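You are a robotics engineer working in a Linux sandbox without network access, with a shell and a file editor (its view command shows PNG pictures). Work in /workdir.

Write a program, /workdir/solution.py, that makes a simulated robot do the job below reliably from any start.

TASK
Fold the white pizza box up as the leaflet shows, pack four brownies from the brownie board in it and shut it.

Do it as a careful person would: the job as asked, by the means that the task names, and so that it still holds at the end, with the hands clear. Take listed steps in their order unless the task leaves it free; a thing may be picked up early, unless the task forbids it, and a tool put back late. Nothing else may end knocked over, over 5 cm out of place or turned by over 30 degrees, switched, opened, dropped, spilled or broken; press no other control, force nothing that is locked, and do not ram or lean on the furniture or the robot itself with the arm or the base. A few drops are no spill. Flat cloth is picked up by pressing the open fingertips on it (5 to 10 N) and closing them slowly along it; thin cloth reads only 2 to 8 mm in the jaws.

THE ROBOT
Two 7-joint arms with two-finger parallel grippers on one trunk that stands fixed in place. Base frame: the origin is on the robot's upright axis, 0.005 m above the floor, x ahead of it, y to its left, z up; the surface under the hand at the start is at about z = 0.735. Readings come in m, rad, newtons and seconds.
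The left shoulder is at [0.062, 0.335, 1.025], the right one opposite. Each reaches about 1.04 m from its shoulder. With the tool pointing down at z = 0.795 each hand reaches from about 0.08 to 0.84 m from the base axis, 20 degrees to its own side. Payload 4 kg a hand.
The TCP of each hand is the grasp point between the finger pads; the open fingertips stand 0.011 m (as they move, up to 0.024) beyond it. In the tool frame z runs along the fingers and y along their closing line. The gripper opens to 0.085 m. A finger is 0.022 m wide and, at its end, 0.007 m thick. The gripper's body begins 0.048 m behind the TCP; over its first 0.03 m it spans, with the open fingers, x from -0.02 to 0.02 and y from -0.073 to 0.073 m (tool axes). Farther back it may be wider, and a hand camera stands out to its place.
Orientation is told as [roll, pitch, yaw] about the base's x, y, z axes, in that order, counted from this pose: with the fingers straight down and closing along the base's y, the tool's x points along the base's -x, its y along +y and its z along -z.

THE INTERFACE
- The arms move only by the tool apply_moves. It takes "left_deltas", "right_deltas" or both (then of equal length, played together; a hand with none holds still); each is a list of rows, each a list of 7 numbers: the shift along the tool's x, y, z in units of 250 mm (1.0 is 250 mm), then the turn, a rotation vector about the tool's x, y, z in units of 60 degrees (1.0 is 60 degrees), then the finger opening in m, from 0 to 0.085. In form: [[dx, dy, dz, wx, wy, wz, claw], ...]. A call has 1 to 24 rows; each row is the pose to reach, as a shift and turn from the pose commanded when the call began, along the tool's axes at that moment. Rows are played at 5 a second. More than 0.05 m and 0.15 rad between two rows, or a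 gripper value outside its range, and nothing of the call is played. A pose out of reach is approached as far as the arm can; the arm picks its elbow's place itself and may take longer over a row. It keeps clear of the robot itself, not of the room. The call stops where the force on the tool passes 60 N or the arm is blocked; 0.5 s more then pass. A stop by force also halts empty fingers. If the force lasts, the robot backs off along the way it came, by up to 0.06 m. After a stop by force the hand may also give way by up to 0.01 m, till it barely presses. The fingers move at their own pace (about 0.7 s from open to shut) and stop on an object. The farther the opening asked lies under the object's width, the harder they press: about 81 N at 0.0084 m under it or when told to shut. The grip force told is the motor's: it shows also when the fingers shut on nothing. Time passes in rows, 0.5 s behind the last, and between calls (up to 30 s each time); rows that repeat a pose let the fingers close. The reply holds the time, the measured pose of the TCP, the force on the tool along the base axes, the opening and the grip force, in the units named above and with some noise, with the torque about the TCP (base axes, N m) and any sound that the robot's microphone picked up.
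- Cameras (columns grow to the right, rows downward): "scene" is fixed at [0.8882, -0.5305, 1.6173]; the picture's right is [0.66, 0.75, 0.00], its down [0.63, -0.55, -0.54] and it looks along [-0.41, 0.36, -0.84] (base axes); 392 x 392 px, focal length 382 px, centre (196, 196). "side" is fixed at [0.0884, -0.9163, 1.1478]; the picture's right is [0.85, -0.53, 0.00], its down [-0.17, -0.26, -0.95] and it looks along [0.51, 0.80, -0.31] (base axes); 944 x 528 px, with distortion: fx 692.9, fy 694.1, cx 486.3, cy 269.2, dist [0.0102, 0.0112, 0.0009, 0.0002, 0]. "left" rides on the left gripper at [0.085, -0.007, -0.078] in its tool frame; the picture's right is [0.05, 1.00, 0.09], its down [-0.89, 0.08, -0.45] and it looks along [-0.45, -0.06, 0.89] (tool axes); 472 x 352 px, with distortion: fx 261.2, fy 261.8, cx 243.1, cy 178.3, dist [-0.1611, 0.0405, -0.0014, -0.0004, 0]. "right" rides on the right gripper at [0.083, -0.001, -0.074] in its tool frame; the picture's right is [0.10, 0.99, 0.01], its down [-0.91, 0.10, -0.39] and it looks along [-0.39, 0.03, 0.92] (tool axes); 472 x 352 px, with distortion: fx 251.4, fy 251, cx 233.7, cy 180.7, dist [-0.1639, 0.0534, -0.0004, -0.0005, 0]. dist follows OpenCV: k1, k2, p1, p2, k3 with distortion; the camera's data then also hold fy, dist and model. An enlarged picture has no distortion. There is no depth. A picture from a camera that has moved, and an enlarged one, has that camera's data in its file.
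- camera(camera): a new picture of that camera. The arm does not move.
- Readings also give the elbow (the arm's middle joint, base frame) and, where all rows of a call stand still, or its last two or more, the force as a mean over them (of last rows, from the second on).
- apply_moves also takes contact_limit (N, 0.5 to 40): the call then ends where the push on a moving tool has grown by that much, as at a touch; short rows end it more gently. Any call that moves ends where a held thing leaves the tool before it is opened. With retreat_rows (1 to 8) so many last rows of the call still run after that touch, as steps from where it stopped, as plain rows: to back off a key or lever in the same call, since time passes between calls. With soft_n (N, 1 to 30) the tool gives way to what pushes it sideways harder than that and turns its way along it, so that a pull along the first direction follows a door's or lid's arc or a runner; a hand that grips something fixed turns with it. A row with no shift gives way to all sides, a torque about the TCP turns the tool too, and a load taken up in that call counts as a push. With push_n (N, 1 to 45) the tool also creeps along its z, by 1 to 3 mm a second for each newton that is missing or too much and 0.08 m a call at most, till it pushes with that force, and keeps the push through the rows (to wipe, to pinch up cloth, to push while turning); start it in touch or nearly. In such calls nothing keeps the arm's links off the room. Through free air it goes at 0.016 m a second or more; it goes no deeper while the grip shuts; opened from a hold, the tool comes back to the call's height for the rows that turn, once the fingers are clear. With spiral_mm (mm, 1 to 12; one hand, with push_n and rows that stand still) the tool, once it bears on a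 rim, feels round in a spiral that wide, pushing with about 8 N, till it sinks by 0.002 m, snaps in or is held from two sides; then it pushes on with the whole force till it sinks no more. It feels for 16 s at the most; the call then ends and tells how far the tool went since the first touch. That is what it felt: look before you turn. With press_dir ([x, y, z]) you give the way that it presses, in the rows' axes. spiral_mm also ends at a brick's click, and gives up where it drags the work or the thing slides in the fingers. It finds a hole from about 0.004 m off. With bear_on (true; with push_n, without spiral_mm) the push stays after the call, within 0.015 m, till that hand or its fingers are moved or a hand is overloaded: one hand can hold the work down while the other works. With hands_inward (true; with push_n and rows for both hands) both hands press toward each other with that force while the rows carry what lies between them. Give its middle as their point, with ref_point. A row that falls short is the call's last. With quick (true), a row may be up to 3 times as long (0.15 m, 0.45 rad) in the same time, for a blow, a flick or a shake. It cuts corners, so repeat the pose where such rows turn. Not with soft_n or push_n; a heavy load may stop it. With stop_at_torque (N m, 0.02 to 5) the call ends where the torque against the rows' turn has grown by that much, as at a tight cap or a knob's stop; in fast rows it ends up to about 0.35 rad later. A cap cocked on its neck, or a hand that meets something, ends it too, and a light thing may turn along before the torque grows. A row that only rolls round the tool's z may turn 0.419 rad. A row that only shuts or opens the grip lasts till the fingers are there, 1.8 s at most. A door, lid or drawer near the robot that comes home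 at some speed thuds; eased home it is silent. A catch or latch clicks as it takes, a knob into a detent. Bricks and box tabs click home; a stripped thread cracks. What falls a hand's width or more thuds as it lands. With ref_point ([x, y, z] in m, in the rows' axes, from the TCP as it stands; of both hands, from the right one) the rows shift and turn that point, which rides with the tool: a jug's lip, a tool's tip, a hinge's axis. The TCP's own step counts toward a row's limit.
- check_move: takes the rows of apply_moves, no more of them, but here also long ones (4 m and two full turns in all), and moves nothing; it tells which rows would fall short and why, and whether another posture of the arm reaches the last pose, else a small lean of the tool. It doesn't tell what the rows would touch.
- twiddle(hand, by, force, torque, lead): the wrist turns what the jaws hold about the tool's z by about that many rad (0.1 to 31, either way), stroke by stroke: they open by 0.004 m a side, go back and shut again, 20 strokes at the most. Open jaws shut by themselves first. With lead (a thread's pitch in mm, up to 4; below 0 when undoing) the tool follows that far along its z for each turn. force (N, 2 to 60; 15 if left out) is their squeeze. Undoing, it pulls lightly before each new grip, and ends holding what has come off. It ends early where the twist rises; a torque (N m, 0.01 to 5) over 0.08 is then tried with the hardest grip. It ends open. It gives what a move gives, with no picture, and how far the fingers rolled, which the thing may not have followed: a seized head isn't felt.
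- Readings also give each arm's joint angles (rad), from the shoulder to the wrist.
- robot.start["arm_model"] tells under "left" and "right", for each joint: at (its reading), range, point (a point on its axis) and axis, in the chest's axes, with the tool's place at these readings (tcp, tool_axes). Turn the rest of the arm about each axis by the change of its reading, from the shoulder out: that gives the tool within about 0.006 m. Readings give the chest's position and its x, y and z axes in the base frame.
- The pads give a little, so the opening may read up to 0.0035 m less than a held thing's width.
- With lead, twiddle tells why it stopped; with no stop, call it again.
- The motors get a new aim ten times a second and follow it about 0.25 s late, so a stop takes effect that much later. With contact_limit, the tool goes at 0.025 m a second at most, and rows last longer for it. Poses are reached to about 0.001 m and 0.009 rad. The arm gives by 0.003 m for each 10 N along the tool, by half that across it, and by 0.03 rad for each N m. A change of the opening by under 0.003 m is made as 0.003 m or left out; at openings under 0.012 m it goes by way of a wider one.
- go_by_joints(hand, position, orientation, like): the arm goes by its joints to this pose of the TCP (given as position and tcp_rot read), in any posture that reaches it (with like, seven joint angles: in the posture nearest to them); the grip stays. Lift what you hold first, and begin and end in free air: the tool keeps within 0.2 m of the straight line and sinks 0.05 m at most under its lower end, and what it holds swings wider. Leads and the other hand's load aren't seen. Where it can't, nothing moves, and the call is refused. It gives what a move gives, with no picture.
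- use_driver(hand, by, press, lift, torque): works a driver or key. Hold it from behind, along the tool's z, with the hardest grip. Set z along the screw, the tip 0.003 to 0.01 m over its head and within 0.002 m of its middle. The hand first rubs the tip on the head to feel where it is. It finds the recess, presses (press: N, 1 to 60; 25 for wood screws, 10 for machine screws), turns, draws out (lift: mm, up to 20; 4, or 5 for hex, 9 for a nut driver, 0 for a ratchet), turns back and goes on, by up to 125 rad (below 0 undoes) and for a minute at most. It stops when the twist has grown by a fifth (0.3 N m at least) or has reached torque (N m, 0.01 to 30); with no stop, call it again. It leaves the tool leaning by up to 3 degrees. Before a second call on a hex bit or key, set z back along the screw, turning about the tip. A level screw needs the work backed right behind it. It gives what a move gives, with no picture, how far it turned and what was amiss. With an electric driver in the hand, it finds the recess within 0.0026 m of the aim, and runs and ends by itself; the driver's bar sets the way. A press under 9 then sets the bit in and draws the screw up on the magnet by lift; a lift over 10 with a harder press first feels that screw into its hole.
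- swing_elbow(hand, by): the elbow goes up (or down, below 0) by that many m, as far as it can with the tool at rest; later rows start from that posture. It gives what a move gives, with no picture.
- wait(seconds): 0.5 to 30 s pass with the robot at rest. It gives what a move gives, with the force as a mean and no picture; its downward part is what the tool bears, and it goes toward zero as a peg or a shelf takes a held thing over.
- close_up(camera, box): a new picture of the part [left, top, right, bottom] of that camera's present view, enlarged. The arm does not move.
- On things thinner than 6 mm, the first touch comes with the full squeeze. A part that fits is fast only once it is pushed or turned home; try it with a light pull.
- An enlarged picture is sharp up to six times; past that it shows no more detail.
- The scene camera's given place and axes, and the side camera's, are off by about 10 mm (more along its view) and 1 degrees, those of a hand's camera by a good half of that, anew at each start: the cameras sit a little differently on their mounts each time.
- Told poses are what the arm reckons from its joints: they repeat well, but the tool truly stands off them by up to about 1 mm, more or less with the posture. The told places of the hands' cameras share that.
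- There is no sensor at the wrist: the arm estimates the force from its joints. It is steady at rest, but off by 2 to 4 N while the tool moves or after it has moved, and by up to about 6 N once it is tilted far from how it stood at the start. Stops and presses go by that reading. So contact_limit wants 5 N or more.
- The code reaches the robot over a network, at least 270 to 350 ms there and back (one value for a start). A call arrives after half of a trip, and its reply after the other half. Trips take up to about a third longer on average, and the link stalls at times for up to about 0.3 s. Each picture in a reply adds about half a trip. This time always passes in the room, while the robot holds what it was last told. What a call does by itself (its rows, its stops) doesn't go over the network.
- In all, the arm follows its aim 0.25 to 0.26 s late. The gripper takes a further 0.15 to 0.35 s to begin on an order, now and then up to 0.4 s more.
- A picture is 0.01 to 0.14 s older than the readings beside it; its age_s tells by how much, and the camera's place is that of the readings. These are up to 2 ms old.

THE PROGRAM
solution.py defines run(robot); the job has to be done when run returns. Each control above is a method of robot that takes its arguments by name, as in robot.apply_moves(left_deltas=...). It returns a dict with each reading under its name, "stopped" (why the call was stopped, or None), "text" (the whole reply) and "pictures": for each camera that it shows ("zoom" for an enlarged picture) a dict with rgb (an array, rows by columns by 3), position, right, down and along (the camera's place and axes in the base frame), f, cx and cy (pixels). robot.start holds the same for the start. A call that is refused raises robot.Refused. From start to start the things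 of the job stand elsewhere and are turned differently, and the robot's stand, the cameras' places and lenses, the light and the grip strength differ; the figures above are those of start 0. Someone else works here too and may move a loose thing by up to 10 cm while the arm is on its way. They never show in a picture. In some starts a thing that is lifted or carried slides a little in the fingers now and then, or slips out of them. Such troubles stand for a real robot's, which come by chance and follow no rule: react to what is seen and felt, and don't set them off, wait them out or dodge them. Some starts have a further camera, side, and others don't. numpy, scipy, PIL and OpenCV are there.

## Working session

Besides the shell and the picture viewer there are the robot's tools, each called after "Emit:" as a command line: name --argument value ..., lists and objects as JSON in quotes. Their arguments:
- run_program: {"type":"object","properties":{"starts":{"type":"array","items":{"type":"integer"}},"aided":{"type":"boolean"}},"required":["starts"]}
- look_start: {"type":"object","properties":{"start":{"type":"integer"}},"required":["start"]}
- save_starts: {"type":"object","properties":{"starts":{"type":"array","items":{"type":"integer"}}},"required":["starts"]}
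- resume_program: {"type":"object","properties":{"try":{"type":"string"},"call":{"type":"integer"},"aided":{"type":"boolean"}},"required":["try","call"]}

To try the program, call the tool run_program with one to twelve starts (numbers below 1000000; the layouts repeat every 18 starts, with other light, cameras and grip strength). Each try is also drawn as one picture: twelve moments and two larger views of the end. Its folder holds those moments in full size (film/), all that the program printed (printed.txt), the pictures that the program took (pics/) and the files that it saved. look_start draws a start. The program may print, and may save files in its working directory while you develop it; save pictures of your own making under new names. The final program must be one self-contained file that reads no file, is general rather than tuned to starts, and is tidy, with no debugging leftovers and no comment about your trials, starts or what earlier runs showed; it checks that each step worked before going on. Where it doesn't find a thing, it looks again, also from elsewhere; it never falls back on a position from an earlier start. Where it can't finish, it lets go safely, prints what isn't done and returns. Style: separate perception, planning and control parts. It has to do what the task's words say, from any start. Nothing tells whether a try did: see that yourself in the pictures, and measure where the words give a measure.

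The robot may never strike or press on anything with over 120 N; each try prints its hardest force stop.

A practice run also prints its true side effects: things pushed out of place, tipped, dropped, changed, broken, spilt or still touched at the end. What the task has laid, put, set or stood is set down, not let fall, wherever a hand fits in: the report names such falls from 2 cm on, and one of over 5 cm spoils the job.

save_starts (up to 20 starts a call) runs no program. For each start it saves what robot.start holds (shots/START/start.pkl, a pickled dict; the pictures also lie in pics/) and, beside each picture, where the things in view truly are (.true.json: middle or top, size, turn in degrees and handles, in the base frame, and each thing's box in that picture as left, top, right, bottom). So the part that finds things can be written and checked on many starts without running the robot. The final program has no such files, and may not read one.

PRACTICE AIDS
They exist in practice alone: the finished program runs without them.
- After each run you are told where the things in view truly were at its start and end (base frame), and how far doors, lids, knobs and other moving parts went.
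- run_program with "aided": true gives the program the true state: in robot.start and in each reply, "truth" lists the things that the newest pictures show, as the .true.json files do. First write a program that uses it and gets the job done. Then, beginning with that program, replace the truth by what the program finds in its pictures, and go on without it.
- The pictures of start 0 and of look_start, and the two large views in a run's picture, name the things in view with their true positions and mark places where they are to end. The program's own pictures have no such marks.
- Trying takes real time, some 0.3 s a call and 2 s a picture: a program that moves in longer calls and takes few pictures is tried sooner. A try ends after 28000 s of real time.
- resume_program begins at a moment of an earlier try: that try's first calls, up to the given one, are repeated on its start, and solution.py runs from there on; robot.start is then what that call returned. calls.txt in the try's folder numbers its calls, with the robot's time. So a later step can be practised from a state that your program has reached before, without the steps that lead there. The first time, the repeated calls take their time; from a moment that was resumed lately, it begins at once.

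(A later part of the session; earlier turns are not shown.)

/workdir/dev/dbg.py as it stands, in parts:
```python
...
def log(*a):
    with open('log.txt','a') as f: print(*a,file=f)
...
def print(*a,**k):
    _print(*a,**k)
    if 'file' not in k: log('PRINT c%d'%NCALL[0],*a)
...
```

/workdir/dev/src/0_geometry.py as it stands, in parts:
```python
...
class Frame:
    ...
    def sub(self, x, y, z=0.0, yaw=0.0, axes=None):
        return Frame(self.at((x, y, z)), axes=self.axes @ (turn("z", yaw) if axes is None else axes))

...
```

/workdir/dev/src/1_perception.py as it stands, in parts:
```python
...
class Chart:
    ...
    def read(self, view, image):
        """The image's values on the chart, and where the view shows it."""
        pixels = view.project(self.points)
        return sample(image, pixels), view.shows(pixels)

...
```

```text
truly, at the start (base frame, m): white pizza box middle [0.558, 0.07, 0.732], turned -117.0 degrees; brownie middle [0.51, -0.238, 0.757], turned -116.0 degrees; white pizza box inside top [0.56, 0.069, 0.733], turned -117.0 degrees; brownie middle [0.589, -0.336, 0.757], turned 118.0 degrees; brownie middle [0.426, -0.309, 0.757], turned 129.0 degrees; brownie middle [0.483, -0.401, 0.757], turned 131.0 degrees; brownie board middle [0.508, -0.313, 0.737], turned 34.0 degrees; white pizza box right front ear middle [0.42, 0.019, 0.732], turned to -0.0 degrees (shut 90.0, open 0.0); white pizza box inner wall middle [0.427, 0.136, 0.732], turned to 0.0 degrees (shut 90.0, open 0.0); white pizza box wall top middle [0.449, 0.125, 0.732], turned to -0.0 degrees (shut 90.0, open 0.0); white pizza box front wall middle [0.471, 0.114, 0.732], turned to -0.0 degrees (shut 90.0, open 0.0); white pizza box right side middle [0.51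, -0.027, 0.732], turned to 0.0 degrees (shut 90.0, open 0.0); white pizza box right back ear middle [0.597, -0.071, 0.732], turned to 0.0 degrees (shut 90.0, open 0.0); white pizza box left front ear middle [0.518, 0.211, 0.732], turned to -0.0 degrees (shut 90.0, open 0.0); white pizza box right lid wing middle [0.687, -0.106, 0.732], turned to 0.0 degrees (shut 90.0, open 0.0); white pizza box back wall middle [0.646, 0.025, 0.732], turned to -0.0 degrees (shut 90.0, open 0.0)
truly, at the end (base frame, m): white pizza box middle [0.467, 0.047, 0.732], turned -10.0 degrees; brownie middle [0.51, -0.238, 0.757], turned -116.0 degrees; white pizza box inside top [0.467, 0.049, 0.733], turned -10.0 degrees; brownie middle [0.589, -0.336, 0.757], turned 118.0 degrees; brownie middle [0.426, -0.309, 0.757], turned 129.0 degrees; brownie middle [0.483, -0.401, 0.757], turned 131.0 degrees; white pizza box lid flap middle [0.498, 0.223, 0.891], turned to 53.0 degrees (shut 90.0, open 0.0); white pizza box right side middle [0.553, 0.032, 0.753], turned to 88.7 degrees (shut 90.0, open 0.0); white pizza box inner wall middle [0.455, -0.022, 0.755], turned to 97.3 degrees (shut 90.0, open 0.0); white pizza box right front ear middle [0.513, -0.036, 0.754], turned to 89.5 degrees (shut 90.0, open 0.0); white pizza box wall top middle [0.454, -0.025, 0.775], turned to 81.6 degrees (shut 90.0, open 0.0); white pizza box front wall middle [0.453, -0.029, 0.753], turned to 89.4 degrees (shut 90.0, open 0.0); white pizza box right back ear middle [0.541, 0.107, 0.754], turned to 92.8 degrees (shut 90.0, open 0.0); white pizza box left lid wing middle [0.411, 0.196, 0.824], turned to 93.3 degrees (shut 90.0, open 0.0); white pizza box lid middle [0.493, 0.195, 0.813], turned to 34.3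 degrees (shut 90.0, open 0.0); white pizza box back wall middle [0.484, 0.141, 0.741], turned to 26.4 degrees (shut 90.0, open 0.0)
truly, parts that move: white pizza box right front ear turns from 90 (shut) to 0 (open) degrees: -0 at the start, -14.4 to 143.7 on the way, 89.5 at the end; white pizza box inner wall turns from 90 (shut) to 0 (open) degrees: 0 at the start, 0 to 108.9 on the way, 97.3 at the end; white pizza box wall top turns from 90 (shut) to 0 (open) degrees: -0 at the start, -0 to 98.6 on the way, 81.6 at the end; white pizza box front wall turns from 90 (shut) to 0 (open) degrees: -0 at the start, -0 to 91.4 on the way, 89.4 at the end; white pizza box right side turns from 90 (shut) to 0 (open) degrees: 0 at the start, 0 to 141.2 on the way, 88.7 at the end; white pizza box right back ear turns from 90 (shut) to 0 (open) degrees: 0 at the start, -14.3 to 172 on the way, 92.8 at the end; white pizza box left front ear turns from 90 (shut) to 0 (open) degrees: -0 at the start, -11.2 to 143.9 on the way, 89.5 at the end; white pizza box right lid wing turns from 90 (shut) to 0 (open) degrees: 0 at the start, 0 to 172 on the way, 93.8 at the end
Trying again: an arm keeps stopping.
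Stopped: the left hand can't reach its place. Not done: folding the lid's flaps, packing the brownies, shutting the box.

start 13: the program ran to its end; ended at 1037 s after 503 calls; force stops 0; side effects: none; picture: runs/081_start13/film.png
truly, at the start (base frame, m): white pizza box middle [0.486, 0.247, 0.748], turned 47.0 degrees; brownie middle [0.544, -0.138, 0.772], turned -22.0 degrees; white pizza box inside top [0.484, 0.249, 0.75], turned 47.0 degrees; brownie middle [0.463, -0.122, 0.772], turned 82.0 degrees; brownie middle [0.471, -0.252, 0.772], turned -83.0 degrees; brownie middle [0.578, -0.21, 0.772], turned -54.0 degrees; brownie board middle [0.516, -0.183, 0.753], turned 3.0 degrees; white pizza box front wall middle [0.558, 0.181, 0.748], turned to -0.0 degrees (shut 90.0, open 0.0); white pizza box wall top middle [0.576, 0.164, 0.748], turned to -0.0 degrees (shut 90.0, open 0.0); white pizza box left side middle [0.412, 0.168, 0.748], turned to 0.0 degrees (shut 90.0, open 0.0); white pizza box left front ear middle [0.486, 0.1, 0.748], turned to -0.0 degrees (shut 90.0, open 0.0); white pizza box inner wall middle [0.594, 0.147, 0.748], turned to 0.0 degrees (shut 90.0, open 0.0); white pizza box right side middle [0.559, 0.327, 0.748], turned to 0.0 degrees (shut 90.0, open 0.0); white pizza box back wall middle [0.414, 0.314, 0.748], turned to -0.0 degrees (shut 90.0, open 0.0); white pizza box right front ear middle [0.633, 0.258, 0.748], turned to -0.0 degrees (shut 90.0, open 0.0); white pizza box left back ear middle [0.341, 0.235, 0.748], turned to 0.0 degrees (shut 90.0, open 0.0)
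truly, at the end (base frame, m): white pizza box middle [0.449, 0.173, 0.748], turned -31.0 degrees; brownie middle [0.407, 0.172, 0.763], turned -32.0 degrees; white pizza box inside top [0.449, 0.174, 0.75], turned -31.0 degrees; brownie middle [0.439, 0.223, 0.763], turned 60.0 degrees; brownie middle [0.499, 0.188, 0.763], turned -121.0 degrees; brownie middle [0.468, 0.136, 0.763], turned -31.0 degrees; brownie board middle [0.516, -0.183, 0.753], turned 3.0 degrees; white pizza box left back ear middle [0.432, 0.268, 0.77], turned to 89.5 degrees (shut 90.0, open 0.0); white pizza box back wall middle [0.488, 0.24, 0.77], turned to 87.2 degrees (shut 90.0, open 0.0); white pizza box lid middle [0.452, 0.179, 0.789], turned to 94.8 degrees (shut 90.0, open 0.0); white pizza box left lid wing middle [0.381, 0.218, 0.772], turned to 92.4 degrees (shut 90.0, open 0.0); white pizza box right back ear middle [0.54, 0.205, 0.77], turned to 89.5 degrees (shut 90.0, open 0.0); white pizza box left side middle [0.374, 0.217, 0.77], turned to 89.5 degrees (shut 90.0, open 0.0); white pizza box right lid wing middle [0.522, 0.135, 0.772], turned to 89.8 degrees (shut 90.0, open 0.0); white pizza box right side middle [0.523, 0.129, 0.77], turned to 89.5 degrees (shut 90.0, open 0.0); white pizza box wall top middle [0.411, 0.11, 0.792], turned to 80.6 degrees (shut 90.0, open 0.0)
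truly, parts that move: white pizza box front wall turns from 90 (shut) to 0 (open) degrees: -0 at the start, -0 to 90.9 on the way, 89.4 at the end; white pizza box wall top turns from 90 (shut) to 0 (open) degrees: -0 at the start, -0 to 98 on the way, 80.6 at the end; white pizza box left side turns from 90 (shut) to 0 (open) degrees: 0 at the start, 0 to 140.8 on the way, 89.5 at the end; white pizza box left front ear turns from 90 (shut) to 0 (open) degrees: -0 at the start, -13.5 to 141.5 on the way, 89.5 at the end; white pizza box inner wall turns from 90 (shut) to 0 (open) degrees: 0 at the start, 0 to 114.8 on the way, 98.3 at the end; white pizza box right side turns from 90 (shut) to 0 (open) degrees: 0 at the start, 0 to 140 on the way, 89.5 at the end; white pizza box back wall turns from 90 (shut) to 0 (open) degrees: -0 at the start, -0.1 to 89.4 on the way, 87.2 at the end; white pizza box right front ear turns from 90 (shut) to 0 (open) degrees: -0 at the start, -11.8 to 143.5 on the way, 89.5 at the end
Trying again: the brownie isn't in the fingers.
Trying again: the brownie isn't where it was.
The box is folded, packed and shut.

start 14: the program ran to its end; ended at 1025 s after 500 calls; force stops 0; side effects: none; picture: runs/081_start14/film.png
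truly, at the start (base frame, m): white pizza box middle [0.524, 0.273, 0.749], turned -51.0 degrees; brownie middle [0.468, -0.218, 0.772], turned -157.0 degrees; white pizza box inside top [0.525, 0.274, 0.75], turned -51.0 degrees; brownie middle [0.396, -0.164, 0.772], turned -39.0 degrees; brownie middle [0.526, -0.166, 0.772], turned 129.0 degrees; brownie middle [0.459, -0.117, 0.772], turned -142.0 degrees; brownie board middle [0.474, -0.17, 0.753], turned 139.0 degrees; white pizza box front wall middle [0.447, 0.211, 0.749], turned to -0.0 degrees (shut 90.0, open 0.0); white pizza box left side middle [0.456, 0.357, 0.749], turned to 0.0 degrees (shut 90.0, open 0.0); white pizza box left front ear middle [0.378, 0.293, 0.749], turned to -0.0 degrees (shut 90.0, open 0.0); white pizza box wall top middle [0.428, 0.195, 0.749], turned to -0.0 degrees (shut 90.0, open 0.0); white pizza box inner wall middle [0.409, 0.18, 0.749], turned to 0.0 degrees (shut 90.0, open 0.0); white pizza box back wall middle [0.6, 0.334, 0.749], turned to -0.0 degrees (shut 90.0, open 0.0); box leaflet middle [0.751, -0.288, 0.88], turned -101.0 degrees; white pizza box left back ear middle [0.532, 0.418, 0.749], turned to 0.0 degrees (shut 90.0, open 0.0); white pizza box right side middle [0.592, 0.189, 0.749], turned to 0.0 degrees (shut 90.0, open 0.0)
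truly, at the end (base frame, m): white pizza box middle [0.426, 0.118, 0.749], turned -30.0 degrees; brownie middle [0.415, 0.168, 0.764], turned -30.0 degrees; white pizza box inside top [0.427, 0.119, 0.75], turned -30.0 degrees; brownie middle [0.476, 0.133, 0.764], turned 150.0 degrees; brownie middle [0.385, 0.116, 0.764], turned 150.0 degrees; brownie middle [0.446, 0.08, 0.764], turned -120.0 degrees; white pizza box lid flap middle [0.46, 0.177, 0.928], turned to 68.2 degrees (shut 90.0, open 0.0); white pizza box right lid wing middle [0.536, 0.145, 0.853], turned to 90.7 degrees (shut 90.0, open 0.0); white pizza box left lid wing middle [0.395, 0.226, 0.853], turned to 91.5 degrees (shut 90.0, open 0.0); white pizza box lid middle [0.473, 0.2, 0.853], turned to 47.8 degrees (shut 90.0, open 0.0); white pizza box wall top middle [0.39, 0.054, 0.792], turned to 81.0 degrees (shut 90.0, open 0.0); white pizza box right front ear middle [0.442, 0.024, 0.771], turned to 89.5 degrees (shut 90.0, open 0.0); white pizza box right side middle [0.502, 0.074, 0.77], turned to 88.6 degrees (shut 90.0, open 0.0); white pizza box inner wall middle [0.391, 0.057, 0.772], turned to 97.9 degrees (shut 90.0, open 0.0); white pizza box front wall middle [0.388, 0.051, 0.77], turned to 89.4 degrees (shut 90.0, open 0.0); white pizza box right back ear middle [0.517, 0.15, 0.771], turned to 89.2 degrees (shut 90.0, open 0.0)
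truly, parts that move: white pizza box front wall turns from 90 (shut) to 0 (open) degrees: -0 at the start, -0 to 91 on the way, 89.4 at the end; white pizza box left side turns from 90 (shut) to 0 (open) degrees: 0 at the start, 0 to 140.9 on the way, 88.6 at the end; white pizza box left front ear turns from 90 (shut) to 0 (open) degrees: -0 at the start, -13.8 to 142.5 on the way, 89.5 at the end; white pizza box wall top turns from 90 (shut) to 0 (open) degrees: -0 at the start, -0 to 98.7 on the way, 81 at the end; white pizza box inner wall turns from 90 (shut) to 0 (open) degrees: 0 at the start, 0 to 109.2 on the way, 97.9 at the end; white pizza box back wall turns from 90 (shut) to 0 (open) degrees: -0 at the start, -0 to 90.7 on the way, 53.4 at the end; white pizza box left back ear turns from 90 (shut) to 0 (open) degrees: 0 at the start, -13.7 to 172 on the way, 89.2 at the end; white pizza box right side turns from 90 (shut) to 0 (open) degrees: 0 at the start, 0 to 140.2 on the way, 88.6 at the end
Trying again: the brownie isn't where it was.
Trying again: the lid isn't shut.
Stopped: the right hand can't reach its place. Not done: shutting the box.

start 15: the program ran to its end; ended at 507 s after 260 calls; force stops 0; side effects: none; picture: runs/081_start15/film.png
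truly, at the start (base frame, m): white pizza box middle [0.482, 0.128, 0.741], turned 10.0 degrees; brownie middle [0.586, -0.201, 0.765], turned 129.0 degrees; white pizza box inside top [0.482, 0.129, 0.742], turned 10.0 degrees; brownie middle [0.455, -0.223, 0.765], turned -31.0 degrees; brownie middle [0.483, -0.138, 0.765], turned -109.0 degrees; brownie middle [0.545, -0.27, 0.765], turned -23.0 degrees; brownie board middle [0.515, -0.214, 0.745], turned -113.0 degrees; white pizza box right side middle [0.589, 0.146, 0.741], turned to 0.0 degrees (shut 90.0, open 0.0); white pizza box back wall middle [0.466, 0.225, 0.741], turned to -0.0 degrees (shut 90.0, open 0.0); white pizza box right back ear middle [0.572, 0.242, 0.741], turned to 0.0 degrees (shut 90.0, open 0.0); white pizza box front wall middle [0.498, 0.031, 0.741], turned to -0.0 degrees (shut 90.0, open 0.0); white pizza box right front ear middle [0.605, 0.047, 0.741], turned to -0.0 degrees (shut 90.0, open 0.0); white pizza box left side middle [0.375, 0.11, 0.741], turned to 0.0 degrees (shut 90.0, open 0.0); white pizza box wall top middle [0.502, 0.006, 0.741], turned to -0.0 degrees (shut 90.0, open 0.0); white pizza box left back ear middle [0.359, 0.206, 0.741], turned to 0.0 degrees (shut 90.0, open 0.0); white pizza box lid middle [0.45, 0.316, 0.741], turned to 0.0 degrees (shut 90.0, open 0.0)
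truly, at the end (base frame, m): white pizza box middle [0.529, 0.15, 0.741], turned -95.0 degrees; brownie middle [0.586, -0.201, 0.765], turned 129.0 degrees; white pizza box inside top [0.531, 0.149, 0.742], turned -95.0 degrees; brownie middle [0.455, -0.223, 0.765], turned -31.0 degrees; brownie middle [0.483, -0.138, 0.765], turned -109.0 degrees; brownie middle [0.545, -0.27, 0.765], turned -23.0 degrees; white pizza box right back ear middle [0.596, 0.081, 0.763], turned to 92.6 degrees (shut 90.0, open 0.0); white pizza box left back ear middle [0.607, 0.206, 0.763], turned to 92.6 degrees (shut 90.0, open 0.0); white pizza box left side middle [0.537, 0.237, 0.763], turned to 88.1 degrees (shut 90.0, open 0.0); white pizza box right side middle [0.522, 0.063, 0.763], turned to 88.1 degrees (shut 90.0, open 0.0); white pizza box left front ear middle [0.462, 0.216, 0.763], turned to 89.5 degrees (shut 90.0, open 0.0); white pizza box right lid wing middle [0.714, 0.035, 0.741], turned to 0.3 degrees (shut 90.0, open 0.0); white pizza box wall top middle [0.456, 0.156, 0.785], turned to 70.3 degrees (shut 90.0, open 0.0); white pizza box back wall middle [0.627, 0.141, 0.741], turned to 0.0 degrees (shut 90.0, open 0.0); white pizza box right front ear middle [0.451, 0.096, 0.763], turned to 89.5 degrees (shut 90.0, open 0.0); white pizza box left lid wing middle [0.731, 0.231, 0.741], turned to 0.0 degrees (shut 90.0, open 0.0)
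truly, parts that move: white pizza box right side turns from 90 (shut) to 0 (open) degrees: 0 at the start, 0 to 140.8 on the way, 88.1 at the end; white pizza box back wall turns from 90 (shut) to 0 (open) degrees: -0 at the start, -0 to 0.4 on the way, 0 at the end; white pizza box right back ear turns from 90 (shut) to 0 (open) degrees: 0 at the start, -13.5 to 172 on the way, 92.6 at the end; white pizza box front wall turns from 90 (shut) to 0 (open) degrees: -0 at the start, -0 to 91.4 on the way, 89.5 at the end; white pizza box right front ear turns from 90 (shut) to 0 (open) degrees: -0 at the start, -13.5 to 141.9 on the way, 89.5 at the end; white pizza box left side turns from 90 (shut) to 0 (open) degrees: 0 at the start, 0 to 141 on the way, 88.1 at the end; white pizza box wall top turns from 90 (shut) to 0 (open) degrees: -0 at the start, -0 to 97.5 on the way, 70.3 at the end; white pizza box left back ear turns from 90 (shut) to 0 (open) degrees: 0 at the start, -13.8 to 172 on the way, 92.6 at the end
Trying again: the tabs haven't clicked in.
Trying again: the tabs haven't clicked in.
Trying again: the tabs haven't clicked in.
Stopped: the tabs haven't clicked in. Not done: locking the front wall, raising the lid, folding the lid's flaps, packing the brownies, shutting the box.

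start 16: the program ran to its end; ended at 1058 s after 550 calls; force stops 0; side effects: none; picture: runs/081_start16/film.png
truly, at the start (base frame, m): white pizza box middle [0.431, 0.138, 0.748], turned -51.0 degrees; brownie middle [0.508, -0.102, 0.771], turned 119.0 degrees; white pizza box inside top [0.432, 0.139, 0.75], turned -51.0 degrees; brownie middle [0.397, -0.096, 0.771], turned 73.0 degrees; brownie middle [0.375, -0.206, 0.771], turned -39.0 degrees; brownie middle [0.501, -0.191, 0.771], turned 40.0 degrees; brownie board middle [0.441, -0.168, 0.752], turned -89.0 degrees; box leaflet middle [0.746, -0.369, 0.879], turned -88.0 degrees; white pizza box back wall middle [0.507, 0.199, 0.748], turned to -0.0 degrees (shut 90.0, open 0.0); white pizza box right side middle [0.498, 0.054, 0.748], turned to 0.0 degrees (shut 90.0, open 0.0); white pizza box front wall middle [0.354, 0.076, 0.748], turned to -0.0 degrees (shut 90.0, open 0.0); white pizza box left side middle [0.363, 0.222, 0.748], turned to 0.0 degrees (shut 90.0, open 0.0); white pizza box wall top middle [0.335, 0.061, 0.748], turned to -0.0 degrees (shut 90.0, open 0.0); white pizza box right back ear middle [0.574, 0.115, 0.748], turned to 0.0 degrees (shut 90.0, open 0.0); white pizza box right front ear middle [0.42, -0.009, 0.748], turned to -0.0 degrees (shut 90.0, open 0.0); white pizza box inner wall middle [0.316, 0.046, 0.748], turned to 0.0 degrees (shut 90.0, open 0.0)
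truly, at the end (base frame, m): white pizza box middle [0.43, 0.143, 0.748], turned -31.0 degrees; brownie middle [0.418, 0.194, 0.763], turned 59.0 degrees; white pizza box inside top [0.431, 0.144, 0.75], turned -31.0 degrees; brownie middle [0.479, 0.158, 0.763], turned -31.0 degrees; brownie middle [0.388, 0.143, 0.763], turned 59.0 degrees; brownie middle [0.45, 0.106, 0.763], turned 150.0 degrees; white pizza box lid flap middle [0.465, 0.201, 0.927], turned to 66.9 degrees (shut 90.0, open 0.0); white pizza box left lid wing middle [0.399, 0.251, 0.853], turned to 89.7 degrees (shut 90.0, open 0.0); white pizza box lid middle [0.478, 0.224, 0.852], turned to 48.0 degrees (shut 90.0, open 0.0); white pizza box right lid wing middle [0.54, 0.168, 0.853], turned to 90.7 degrees (shut 90.0, open 0.0); white pizza box wall top middle [0.393, 0.079, 0.792], turned to 82.7 degrees (shut 90.0, open 0.0); white pizza box right front ear middle [0.444, 0.049, 0.77], turned to 89.5 degrees (shut 90.0, open 0.0); white pizza box inner wall middle [0.395, 0.083, 0.771], turned to 96.2 degrees (shut 90.0, open 0.0); white pizza box front wall middle [0.391, 0.077, 0.77], turned to 89.4 degrees (shut 90.0, open 0.0); white pizza box right side middle [0.505, 0.098, 0.77], turned to 89.8 degrees (shut 90.0, open 0.0); white pizza box left back ear middle [0.414, 0.238, 0.77], turned to 89.1 degrees (shut 90.0, open 0.0)
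truly, parts that move: white pizza box back wall turns from 90 (shut) to 0 (open) degrees: -0 at the start, -0.1 to 90.6 on the way, 55.9 at the end; white pizza box right side turns from 90 (shut) to 0 (open) degrees: 0 at the start, 0 to 140.7 on the way, 89.8 at the end; white pizza box front wall turns from 90 (shut) to 0 (open) degrees: -0 at the start, -0 to 91.2 on the way, 89.4 at the end; white pizza box left side turns from 90 (shut) to 0 (open) degrees: 0 at the start, 0 to 141.9 on the way, 90 at the end; white pizza box wall top turns from 90 (shut) to 0 (open) degrees: -0 at the start, -0 to 99 on the way, 82.7 at the end; white pizza box right back ear turns from 90 (shut) to 0 (open) degrees: 0 at the start, -13.2 to 172 on the way, 89.2 at the end; white pizza box right front ear turns from 90 (shut) to 0 (open) degrees: -0 at the start, -13.2 to 141.9 on the way, 89.5 at the end; white pizza box inner wall turns from 90 (shut) to 0 (open) degrees: 0 at the start, 0 to 108.7 on the way, 96.2 at the end
Trying again: the brownie isn't in the fingers.
Trying again: the brownie isn't in the fingers.
Trying again: the lid isn't shut.
Stopped: the lid isn't shut. Not done: shutting the box.

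start 17: the program ran to its end; ended at 822 s after 384 calls; force stops 0; side effects: brownie was let fall 2 cm into its place; picture: runs/081_start17/film.png
truly, at the start (base frame, m): white pizza box middle [0.454, 0.155, 0.74], turned -111.0 degrees; brownie middle [0.522, -0.261, 0.765], turned -175.0 degrees; white pizza box inside top [0.455, 0.154, 0.742], turned -111.0 degrees; brownie middle [0.463, -0.186, 0.765], turned -7.0 degrees; brownie middle [0.489, -0.113, 0.765], turned 64.0 degrees; brownie middle [0.583, -0.196, 0.765], turned 113.0 degrees; brownie board middle [0.517, -0.193, 0.745], turned 57.0 degrees; white pizza box front wall middle [0.362, 0.19, 0.74], turned to -0.0 degrees (shut 90.0, open 0.0); white pizza box wall top middle [0.339, 0.199, 0.74], turned to -0.0 degrees (shut 90.0, open 0.0); white pizza box left side middle [0.492, 0.256, 0.74], turned to 0.0 degrees (shut 90.0, open 0.0); white pizza box right side middle [0.415, 0.054, 0.74], turned to 0.0 degrees (shut 90.0, open 0.0); white pizza box inner wall middle [0.316, 0.208, 0.74], turned to 0.0 degrees (shut 90.0, open 0.0); white pizza box back wall middle [0.545, 0.12, 0.74], turned to -0.0 degrees (shut 90.0, open 0.0); white pizza box left front ear middle [0.399, 0.292, 0.74], turned to -0.0 degrees (shut 90.0, open 0.0); white pizza box right front ear middle [0.321, 0.09, 0.74], turned to -0.0 degrees (shut 90.0, open 0.0); white pizza box right back ear middle [0.506, 0.019, 0.74], turned to 0.0 degrees (shut 90.0, open 0.0)
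truly, at the end (base frame, m): white pizza box middle [0.488, 0.324, 0.74], turned -29.0 degrees; brownie middle [0.44, 0.222, 0.763], turned 141.0 degrees; white pizza box inside top [0.489, 0.326, 0.742], turned -29.0 degrees; brownie middle [0.468, 0.033, 0.752], turned -11.0 degrees; brownie middle [0.504, -0.022, 0.759], turned 180.0 degrees; brownie middle [0.583, -0.196, 0.765], turned 113.0 degrees; white pizza box wall top middle [0.452, 0.26, 0.784], turned to 81.3 degrees (shut 90.0, open 0.0); white pizza box inner wall middle [0.454, 0.263, 0.763], turned to 97.6 degrees (shut 90.0, open 0.0); white pizza box front wall middle [0.451, 0.257, 0.762], turned to 89.4 degrees (shut 90.0, open 0.0); white pizza box left side middle [0.413, 0.366, 0.762], turned to 89.9 degrees (shut 90.0, open 0.0); white pizza box left front ear middle [0.401, 0.289, 0.762], turned to 89.5 degrees (shut 90.0, open 0.0); white pizza box right front ear middle [0.505, 0.231, 0.762], turned to 89.5 degrees (shut 90.0, open 0.0); white pizza box right side middle [0.564, 0.282, 0.762], turned to 88.6 degrees (shut 90.0, open 0.0); white pizza box left back ear middle [0.469, 0.417, 0.762], turned to 92.6 degrees (shut 90.0, open 0.0); white pizza box right back ear middle [0.578, 0.356, 0.762], turned to 92.8 degrees (shut 90.0, open 0.0); white pizza box lid middle [0.554, 0.442, 0.831], turned to 40.7 degrees (shut 90.0, open 0.0)
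truly, parts that move: white pizza box front wall turns from 90 (shut) to 0 (open) degrees: -0 at the start, -0 to 91.6 on the way, 89.4 at the end; white pizza box wall top turns from 90 (shut) to 0 (open) degrees: -0 at the start, -0 to 98.8 on the way, 81.3 at the end; white pizza box left side turns from 90 (shut) to 0 (open) degrees: 0 at the start, 0 to 141.9 on the way, 89.9 at the end; white pizza box right side turns from 90 (shut) to 0 (open) degrees: 0 at the start, 0 to 140.6 on the way, 88.6 at the end; white pizza box inner wall turns from 90 (shut) to 0 (open) degrees: 0 at the start, 0 to 109.1 on the way, 97.6 at the end; white pizza box back wall turns from 90 (shut) to 0 (open) degrees: -0 at the start, -0.3 to 79.8 on the way, 31.5 at the end; white pizza box left front ear turns from 90 (shut) to 0 (open) degrees: -0 at the start, -16.5 to 142 on the way, 89.5 at the end; white pizza box right front ear turns from 90 (shut) to 0 (open) degrees: -0 at the start, -13.1 to 141.7 on the way, 89.5 at the end
Trying again: the brownie isn't in the fingers.
Trying again: the right hand can't reach its place.
Trying again: the right hand can't reach its place.
Stopped: the right hand can't reach its place. Not done: packing the brownies, shutting the box.

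start 9: the program ran to its end; ended at 938 s after 458 calls; force stops 0; side effects: none; picture: runs/081_start9/film.png
truly, at the start (base frame, m): white pizza box middle [0.597, 0.124, 0.751], turned -3.0 degrees; brownie middle [0.549, -0.224, 0.775], turned 73.0 degrees; white pizza box inside top [0.597, 0.126, 0.753], turned -3.0 degrees; brownie middle [0.648, -0.216, 0.775], turned -81.0 degrees; brownie middle [0.511, -0.166, 0.775], turned -146.0 degrees; brownie middle [0.588, -0.127, 0.775], turned 32.0 degrees; white pizza box left side middle [0.489, 0.131, 0.751], turned to 0.0 degrees (shut 90.0, open 0.0); white pizza box left back ear middle [0.495, 0.228, 0.751], turned to 0.0 degrees (shut 90.0, open 0.0); white pizza box back wall middle [0.603, 0.222, 0.751], turned to -0.0 degrees (shut 90.0, open 0.0); white pizza box left front ear middle [0.484, 0.03, 0.751], turned to -0.0 degrees (shut 90.0, open 0.0); white pizza box front wall middle [0.592, 0.026, 0.751], turned to -0.0 degrees (shut 90.0, open 0.0); white pizza box left lid wing middle [0.511, 0.324, 0.751], turned to 0.0 degrees (shut 90.0, open 0.0); white pizza box wall top middle [0.59, 0.001, 0.751], turned to -0.0 degrees (shut 90.0, open 0.0); white pizza box lid middle [0.609, 0.315, 0.751], turned to 0.0 degrees (shut 90.0, open 0.0); white pizza box right side middle [0.705, 0.118, 0.751], turned to 0.0 degrees (shut 90.0, open 0.0); white pizza box inner wall middle [0.589, -0.023, 0.751], turned to 0.0 degrees (shut 90.0, open 0.0)
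truly, at the end (base frame, m): white pizza box middle [0.469, 0.201, 0.751], turned -20.0 degrees; brownie middle [0.449, 0.248, 0.766], turned -110.0 degrees; white pizza box inside top [0.47, 0.203, 0.753], turned -20.0 degrees; brownie middle [0.515, 0.224, 0.766], turned 70.0 degrees; brownie middle [0.43, 0.193, 0.766], turned 161.0 degrees; brownie middle [0.495, 0.168, 0.766], turned 70.0 degrees; white pizza box left back ear middle [0.435, 0.291, 0.773], turned to 89.6 degrees (shut 90.0, open 0.0); white pizza box back wall middle [0.495, 0.274, 0.773], turned to 87.2 degrees (shut 90.0, open 0.0); brownie board middle [0.575, -0.18, 0.756], turned 104.0 degrees; white pizza box lid middle [0.472, 0.208, 0.793], turned to 94.1 degrees (shut 90.0, open 0.0); white pizza box right back ear middle [0.553, 0.249, 0.773], turned to 89.6 degrees (shut 90.0, open 0.0); white pizza box left lid wing middle [0.394, 0.233, 0.776], turned to 89.8 degrees (shut 90.0, open 0.0); white pizza box left side middle [0.388, 0.23, 0.773], turned to 89.3 degrees (shut 90.0, open 0.0); white pizza box right lid wing middle [0.548, 0.178, 0.776], turned to 89.3 degrees (shut 90.0, open 0.0); white pizza box right side middle [0.551, 0.172, 0.773], turned to 89.3 degrees (shut 90.0, open 0.0); white pizza box wall top middle [0.445, 0.132, 0.795], turned to 81.3 degrees (shut 90.0, open 0.0)
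truly, parts that move: white pizza box left side turns from 90 (shut) to 0 (open) degrees: 0 at the start, 0 to 136.5 on the way, 89.3 at the end; white pizza box left back ear turns from 90 (shut) to 0 (open) degrees: 0 at the start, -4.4 to 172 on the way, 89.6 at the end; white pizza box back wall turns from 90 (shut) to 0 (open) degrees: -0 at the start, -0.1 to 90.6 on the way, 87.2 at the end; white pizza box left front ear turns from 90 (shut) to 0 (open) degrees: -0 at the start, -4.5 to 140.5 on the way, 89.5 at the end; white pizza box front wall turns from 90 (shut) to 0 (open) degrees: -0 at the start, -0 to 91.7 on the way, 89.4 at the end; white pizza box left lid wing turns from 90 (shut) to 0 (open) degrees: 0 at the start, 0 to 172 on the way, 89.8 at the end; white pizza box wall top turns from 90 (shut) to 0 (open) degrees: -0 at the start, -0 to 99.1 on the way, 81.3 at the end; white pizza box lid turns from 90 (shut) to 0 (open) degrees: 0 at the start, 0 to 94.1 on the way, 94.1 at the end
The box is folded, packed and shut.
```

```bash
cd /workdir; for s in 1 3 14 16 5 13; do echo "== $s"; python3 - $s <<'EOF'
import sys,re
L=open('/workdir/runs/081_start%s/log.txt'%sys.argv[1]).read().split('\n')
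i=[k for k,l in enumerate(L) if 'is_shut' in l][0]
k=i-1
while 'play' in L[k-1] or L[k-1].startswith('  !'): k-=1
print(L[k-1][:14],' | '.join(re.sub(r' t\d+ v\d+ play| w\S+ g\d+','',re.sub(r'e\((\S+) (\S+) \S+ (\S+)\)',lambda m:'(%.0f %.0f %.0f)'%tuple(map(float,m.groups())),l)).strip()[:150] for l in L[k+2:i+1]))
EOF
done
```

```text
== 1
c490 t998 v99  c496 l (-0 -4 -0) BW=49 L=54 | c497 l (-0 -4 -0) BW=57 L=58 | c498 l (-0 -4 -0) BW=61 L=60 | c499 l (-0 -4 -0) BW=77 | c500 l (-0 -4 -0) BW=88 L=64 | c501 r (0 -10 -0) BW=82 L=66 LBE=88 RBE=88 | c502 r (-1 -8 -0) L=75 | c503 l (-1 -8 1) | c504 r (1 -4 1) LF=92 | c505 r (0 -3 1) BW=86 L=84 | c506 r (-1 -63 -0) BW=51 L=50 LF=52 | c507 r (-1 -67 -0) | c508 r (-1 -68 -0) | c517 t1048 v104 locate 0.72 (-0 -0 -0) L=46 | c517 t1048 v104 is_shut [0.0] (-0 -0 -0)
== 3
c432 t913 v84  c438 l (1 -0 0) BW=49 L=56 | c439 l (1 -0 0) BW=56 L=61 | c440 l (0 -3 0) BW=61 | c441 l (1 -4 0) BW=77 | c442 l (0 -3 0) BW=90 | c443 r (1 -4 0) L=64 | c444 r (1 -4 0) BW=85 L=74 | c445 l (1 -6 0) LF=53 | c446 r (1 -4 0) LBE=89 LF=94 RBE=89 | c447 r (1 -2 0) L=84 LF=99 | c448 r (0 -19 0) BW=70 L=53 LF=54 | c449 r (1 -20 0) BW=65 L=61 LF=109 | c450 r (1 -20 0) LF=118 | c462 t967 v91 locate 0.73 (1 -0 0) L=47 LF=62 | c462 t967 v91 is_shut [0.0] (1 -0 0)
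== 14
c440 t914 v87  c446 l (-1 -1 -0) BW=50 L=54 | c447 l (-1 -1 -0) BW=58 L=59 | c448 l (-0 -2 -0) BW=64 | c449 l (-0 -3 -0) BW=80 | c450 l (-0 -2 -0) BW=90 L=65 | c451 r (-0 -3 -0) | c452 r (-0 -3 -0) BW=86 L=73 | c453 l (-0 -8 -0) LF=54 | c454 r (0 -3 -0) L=77 LBE=89 LF=95 RBE=89 | c455 r (-0 -2 -0) L=84 LF=99 | c456 r (-0 -24 -0) BW=67 L=54 LF=55 | c457 r (-0 -32 -0) BW=51 L=70 LF=106 | c458 r (-0 -32 -0) LF=114 | c470 t966 v94 locate 0.78 (-1 -1 -0) L=47 LF=61 | c470 t966 v94 is_shut [0.0] (-1 -1 -0)
== 16
c491 t951 v92  c497 l (0 -1 -0) BW=49 L=56 | c498 l (0 -1 -0) BW=56 L=61 | c499 l (0 -3 -0) BW=62 | c500 l (0 -3 -0) BW=78 | c501 l (0 -3 -0) BW=90 | c502 r (1 -4 -0) L=64 | c503 r (1 -4 -0) BW=85 L=74 | c504 l (1 -5 -0) LF=54 RBE=92 | c505 r (1 -4 -0) LBE=89 LF=98 RBE=89 | c506 r (1 -4 -0) L=84 LF=106 | c507 r (2 -22 -0) BW=68 L=54 LF=57 | c508 r (2 -23 -0) BW=61 L=64 LF=109 | c509 r (1 -23 -0) LF=119 | c518 t999 v97 locate 0.74 (-0 -0 0) L=47 LF=63 | c518 t999 v97 is_shut [0.0] (-0 -0 0)
== 5
c423 t848 v82  c429 l (-0 -2 1) BW=49 L=54 | c430 l (-0 -2 1) BW=57 L=59 | c431 l (-0 -4 1) BW=61 | c432 l (-0 -4 1) BW=78 | c433 l (-0 -4 1) BW=90 L=62 | c434 r (0 -6 1) BW=86 L=65 | c435 r (0 -6 1) L=75 LBE=89 RBE=89 | c436 l (-0 -8 1) LF=53 | c437 r (-0 -4 1) LF=103 | c438 r (-0 -4 1) L=83 LF=107 | c439 r (-1 -9 1) LF=90 | c440 r (-1 -9 1) L=88 | c441 r (-1 -9 1) L=94 LF=85 | ! c445 right hand out of reach, approached as far as the arm can: row 15 (row 15: joint 7 at its end (1 is at the shoulder); short by 0.009 m and 0.15 | c447 t895 v85 locate 0.77 (-3 -1 0) | c449 t901 v86 is_shut [1.0, 1.0] (-3 -1 0)
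== 13
c475 t975 v92  c481 l (0 -0 0) BW=49 L=56 | c482 l (0 -0 0) BW=56 L=61 | c483 l (0 -2 0) BW=62 | c484 l (0 -2 -1) BW=77 | c485 l (0 -2 0) BW=89 | c486 r (-0 -5 -1) BW=84 L=67 | c487 r (-0 -5 -1) L=75 LBE=89 RBE=89 | c488 l (0 -8 -1) LF=55 | c489 r (0 -2 0) LF=100 | c490 r (0 -2 0) L=84 LF=107 | c491 r (0 -8 -1) LF=90 | c492 r (0 -8 -1) L=89 | c493 r (0 -8 -1) BW=87 L=94 LF=85 | ! c497 right hand out of reach, approached as far as the arm can: row 15 (row 15: joint 7 at its end (1 is at the shoulder); short by 0.006 m and 0.10 | c499 t1024 v95 locate 0.74 (-3 0 -1) | c501 t1030 v96 is_shut [1.0, 1.0] (-3 0 -1)
```

```bash
cd /workdir && cat > dev/lg.py <<'EOF'
import sys,re
# lg.py run_start from to [pattern]
L=open('/workdir/runs/%s/log.txt'%sys.argv[1].replace('_','_start')).read().split('\n')
a,b=int(sys.argv[2]),int(sys.argv[3]); pat=sys.argv[4] if len(sys.argv)>4 else ''
c=0;o=[];last=None
for l in L:
    m=re.search(r'\bc(\d+)',l); c=int(m.group(1)) if m else c
    if a<=c<=b and re.search(pat,l):
        l=re.sub(r' t\d+ v',' v',l,count=1); m=re.search(r'e\((\S+) (\S+) \S+ (\S+)\)',l)
        if m:
            e='e(%d %d %d)'%tuple(round(float(x)) for x in m.groups()); l=l.replace(m.group(0),e if e!=last else ''); last=e
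        l=l.replace('the held thing left the tool; the commanded pose is now the measured one','left').replace(', approached as far as the arm can','').replace(' (1 is at the shoulder)','').replace('Trying again: ','').replace(', ',',')
        o.append(re.sub(' +',' ',l.strip())[:170])
print(' | '.join(o))
EOF
python3 dev/lg.py 081_17 175 999 'slide|locate|PRINT|!|take|feels|close'; echo; python3 dev/lg.py 081_10 170 999 'slide|locate|PRINT|!' | cut -c1-1500; echo; python3 dev/lg.py 081_2 270 400 'PRINT|!|take|feels|close'
```

```text
c184 v44 locate 1.00 e(-1 1 0) | c184 v44 slide 457,200,738,-30 | c214 v48 locate 0.99 e(0 0 0) L=39 | c238 v52 locate 0.99 e(-1 0 0) L=44 LLW=90 | c260 v56 locate 0.99 L=41 RLW=96 | c276 v60 locate 0.99 e(0 0 0) | c279 v62 locate 0.99 | c286 v65 close_in (-1,1,15 y-1 s46.9/48 t0)(0,2,15 y-1 s46.5/48 t0) | ! c291 stopped in row 1 (right hand): left | c297 v65 feels_grip [0.4,0.7,0.4,1.0,0.2](0,-1,15 y0 s47.7/48 t0) | c297 v65 take sq1.3 (0,1,15 y0 s49.0/48 t0) | c303 v65 feels_grip [0.8,1.5,0.6,0.8,0.9](0,0,10 y0 s47.7/48 t0) | c310 v65 feels_grip [0.1,0.0,0.0,0.1,0.0](10,-26,-23 y-8 s46.8/48 t90) e(-36 125 2) | PRINT c310 the brownie isn't in the fingers. | c319 v69 locate 0.99 e(-1 0 0) | c326 v72 close_in (0,1,15 y1 s46.0/48 t0)(0,1,15 y0 s46.0/48 t0) | ! c331 stopped in row 1 (right hand): left | c337 v72 feels_grip [0.4,1.0,0.5,0.9,0.9](1,-1,15 y0 s47.3/48 t0) | c337 v72 take sq1.7 (0,1,15 y0 s49.0/48 t0) | c343 v72 feels_grip [0.6,1.1,0.6,0.8,0.9](0,-1,-1 y0 s46.8/48 t1) | ! c345 right hand out of reach: row 11 (row 11: joint 4 at its end; short by 0.005 m and 0.0 rad) | ! c346 right hand out of reach: row 1 (row 1: joint 4 at its end; short by 0.018 m and 0.017 rad) | PRINT c346 the right hand can't reach its place. | ! c349 right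 hand out of reach: row 4 (row 4: joint 4 at its end; short by 0.013 m and 0.0 rad) | c353 v74 locate 1.00 e(0 0 0) | c360 v77 close_in (0,1,15 y-2 s46.5/48 t0)(0,1,15 y-1 s46.5/48 t0) | c370 v77 feels_grip [1.0,0.6,0.6,1.1,0.9](0,-1,16 y0 s45.6/48 t0) | c370 v77 take sq3.4 (1,1,15 y0 s49.0/48 t0) | c376 v77 feels_grip [0.3,1.0,1.3,0.2,0.2](0,-1,1 y0 s45.6/48 t0) | ! c377 stopped in row 19 (right hand): left | ! c378 right hand out of reach: row 22 (row 22: joint 4 at its end; short by 0.008 m and 0.0 rad) | ! c379 right hand out of reach: row 1 (row 1: joint 4 at its end; short by 0.021 m and 0.017 rad) | PRINT c379 the right hand can't reach its place. | ! c381 right hand out of reach: row 4 (row 4: joint 4 at its end; short by 0.025 m and 0.0 rad) | PRINT c381 Stopped: the right hand can't reach its place. Not done: packing the brownies,shutting the box.

c173 v42 locate 1.00 e(0 -1 0) | c183 v44 locate 1.00 e(-1 0 0) | c183 v44 slide 471,51,730,-10 | c210 v48 locate 0.99 e(0 -1 0) L=36 | c231 v52 locate 0.98 e(-1 0 0) L=42 LLW=93 | c252 v56 locate 0.95 L=40 RLW=93 | ! c262 left hand out of reach: row 4 (row 4: the arm would meet the other arm; short by 0.012 m and 0.105 rad) | ! c263 left hand out of reach: row 1 (row 1: the arm would meet the other arm; short by 0.012 m and 0.087 rad) | ! c264 left hand out of reach: row 1 (row 1: the arm would meet the other arm; short by 0.012 m and 0.087 rad) | ! c265 left hand out of reach: row 1 (row 1: the arm would meet the other arm; short by 0.012 m and 0.087 rad) | ! c266 left hand out of reach: row 1 (row 1: the arm would meet the other arm; short by 0.012 m and 0.087 rad) | ! c267 left hand out of reach: row 1 (row 1: the arm would meet the other arm; short by 0.012 m and 0.087 rad) | ! c268 left hand out of reach: row 1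 (row 1: the arm would meet the other arm; short by 0.012 m and 0.087 rad) | ! c269 left hand out of reach: row 1 (row 1: the arm would meet the other arm; short by 0.012 m and 0.087 rad) | ! c270 left hand out of reach: row 1 (row 1: the arm would meet the other arm; short by 0.012 m and 0.087 rad) | ! c271 left hand out of reach: row 1 (row 1: the arm would meet the other arm; short by 0.012 m and 0.087 rad) | ! c272 left hand out of reach: row 1 (row 1: the arm would meet the other arm; short by 0.012 m and 0.105 rad) | ! c273 left hand out of reach: row 1 (row

c283 v65 close_in (-2,0,15 y-1 s46.5/48 t0)(-1,-1,15 y-1 s46.5/48 t0) e(-1 -1 0) | c293 v65 feels_grip [0.5,0.6,1.6,0.9,1.3](0,-3,16 y0 s46.4/48 t0) | c293 v65 take sq2.1 (0,0,15 y0 s48.5/48 t0) | c299 v65 feels_grip [0.2,0.0,0.2,0.0,0.0](0,-6,-19 y0 s46.4/48 t0) | PRINT c299 the brownie isn't in the fingers. | c312 v70 close_in (-1,-1,15 y0 s46.0/48 t0)(-1,-1,15 y0 s46.0/48 t0) e(-1 0 0) | c322 v70 feels_grip [0.7,1.0,1.0,0.4,0.3](0,-3,16 y0 s46.4/48 t0) | c322 v70 take sq2.1 (0,-1,15 y0 s48.5/48 t0) | c328 v70 feels_grip [0.0,0.0,0.0,0.0,0.1](0,-4,-20 y0 s46.4/48 t0) | PRINT c328 the brownie isn't in the fingers. | c341 v75 close_in (-1,0,15 y0 s46.5/48 t0)(-1,0,15 y0 s45.6/48 t0) e(-1 -1 0) | c351 v75 feels_grip [0.9,1.3,1.2,0.7,1.6](0,-3,16 y0 s46.4/48 t0) | c351 v75 take sq2.1 (0,-1,15 y0 s48.5/48 t0) | c357 v75 feels_grip [0.0,0.0,0.1,0.1,0.1](-1,-6,-19 y-1 s46.4/48 t0) | PRINT c357 the brownie isn't in the fingers. | c370 v80 close_in (-1,-1,15 y-1 s46.5/48 t0)(-1,-1,15 y0 s46.0/48 t0) e(-1 0 0) | c380 v80 feels_grip [0.5,1.4,0.4,0.6,0.3](0,-4,15 y0 s46.7/48 t0) | c380 v80 take sq1.8 (0,-1,15 y0 s48.5/48 t0) | c386 v80 feels_grip [0.1,0.3,0.2,0.1,0.1](1,-7,-20 y-1 s46.4/48 t0) | PRINT c386 the brownie isn't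 in the fingers. | c399 v85 close_in (0,-1,15 y0 s46.5/48 t0)(0,-1,15 y-1 s46.0/48 t0)
```

```bash
cd /workdir && python3 dev/lg.py 081_6 130 205; echo; python3 dev/lg.py 081_15 130 190; echo; for s in 1 3 5 9 13 14 16; do echo -n "$s: "; grep -E "feels" runs/081_start$s/log.txt | python3 -c "
import sys,re,numpy as np
print(' '.join('%.1f/%s'%(np.mean(eval(re.search(r'\[.*\]',l).group(0))),re.search(r'\(\S+,(\S+) ',l).group(1)) for l in sys.stdin))"; grep take runs/081_start$s/log.txt | awk '{printf "%s %s; ",$5,$8} END {print ""}'; done
```

```text
c131 v34 begin -1,-1,34 gl1.00 e(0 0 0) | c136 v34 play r w50.4 g0 FW=10 WT=35 | c140 v36 locate 1.00 | c142 v37 see_front [12.0,33.0] | c142 v37 front_stands 0.0 | c144 v38 see_front [12.0,33.0] | c150 v40 begin -1,-1,36 gl1.00 | ! c157 stopped in row 2 (right hand): left | ! c162 stopped in row 2 (right hand): left | c170 v40 play r w20.8 g28 FW=88 IW=69 LFE=89 LS=89 RFE=89 RS=89 WT=91 | c174 v40 play r w10.7 g34 e(1 0 0) IW=107 WT=69 | c176 v40 play r w26.0 g0 | c177 v40 play r w0.0 g28 | c178 v40 play r w0.0 g28 | c179 v40 play r w0.0 g28 | c180 v40 play r w0.0 g28 | c181 v40 play r w0.0 g28 | c182 v40 play r w0.0 g29 e(0 0 0) | c183 v40 play r w0.0 g29 | c188 v42 locate 1.00 e(-1 0 0) | c188 v42 front_stands 1.0 | PRINT c188 the tabs haven't clicked in. | c193 v44 locate 1.00 | c193 v44 front_stands 1.0 | c199 v46 begin 0,-2,35 gl1.00 | c200 v46 play r w0.0 g28 | c201 v46 play r w0.0 g29 | c202 v46 play r w0.0 g28 | c203 v46 play r w0.0 g28 | c204 v46 play r w0.0 g28 | c205 v46 play r w0.0 g28

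c132 v34 play r w50.4 g0 e(1 1 0) FW=11 WT=34 | c136 v36 locate 1.00 e(1 0 0) | c138 v37 see_front [16.5,27.0] | c138 v37 front_stands 0.02 | c140 v38 see_front [16.5,27.0] | c146 v40 begin 1,-1,37 gl1.00 | ! c152 stopped in row 2 (right hand): left | ! c156 stopped in row 3 (right hand): left | c166 v40 play r w20.4 g36 FW=88 IW=72 LFE=89 LS=89 RFE=89 RS=89 WT=89 | c170 v40 play r w13.6 g22 e(2 0 0) IW=100 WT=71 | c174 v40 play r w9.2 g23 IW=109 | c176 v40 play r w26.4 g0 | c177 v40 play r w0.0 g26 | c178 v40 play r w0.0 g25 | c179 v40 play r w0.0 g25 | c180 v40 play r w0.0 g26 | c181 v40 play r w0.0 g26 | c182 v40 play r w0.0 g26 | c183 v40 play r w0.0 g26 WT=69 | c188 v42 locate 1.00 e(1 0 0) | c188 v42 front_stands 1.0 | PRINT c188 the tabs haven't clicked in.

1: 1.2/14 1.1/14 1.1/13 0.6/14 0.5/14 0.4/13 0.9/13 0.9/12 0.8/12 0.7/13 0.6/11 0.8/5
sq2.6 s44.4/45; sq1.6 s44.4/45; sq1.2 s44.4/45; sq1.7 s44.2/45; 
3: 1.2/12 0.8/11 0.8/12 1.0/13 1.0/12 1.1/12 1.5/13 0.9/11 0.7/12 1.2/12 1.0/11 0.7/12
sq1.8 s48.5/49; sq1.8 s48.5/49; sq1.4 s48.5/49; sq2.0 s48.7/49; 
5: 0.9/14 1.3/12 1.0/10 1.0/14 1.2/13 0.4/13 0.9/14 0.7/13 0.9/13 1.0/14 1.0/14 1.2/13
sq1.9 s48.3/48; sq2.1 s48.5/48; sq2.1 s48.5/48; sq2.1 s48.5/48; 
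9: 1.7/14 1.6/14 1.8/15 1.7/13 1.6/14 1.6/13 2.0/14 1.4/14 1.7/14 1.6/14 1.7/15 1.6/15
sq1.7 s46.7/46; sq1.7 s46.7/46; sq1.4 s46.7/46; sq1.7 s46.7/46; 
13: 1.0/15 0.3/15 1.0/15 0.8/15 0.8/15 0.9/15 0.9/15 0.7/14 0.9/15 0.5/15 0.8/15 1.1/15 1.0/16 0.9/15
sq2.0 s48.7/48; sq1.8 s48.5/48; sq1.8 s48.5/48; sq1.8 s48.5/48; sq1.8 s48.5/48; 
14: 1.0/14 0.9/15 0.8/14 0.8/14 0.9/15 1.1/14 0.8/13 0.9/14 0.9/14 0.8/14 0.8/14 0.7/14
sq1.6 s49.2/50; sq1.8 s49.4/50; sq1.8 s49.4/50; sq1.8 s49.4/50; 
16: 1.4/14 0.9/14 1.0/14 1.2/14 1.0/14 0.9/14 1.3/14 0.9/13 1.1/14 1.2/14 1.1/14 0.1/-30 8.8/12 0.0/-27 8.7/13 3.3/12 3.3/13
sq2.1 s44.9/45; sq2.1 s44.9/45; sq2.1 s44.9/45; sq2.1 s44.9/45; sq-0.0 s44.9/45; sq-0.3 s44.9/45; 
```

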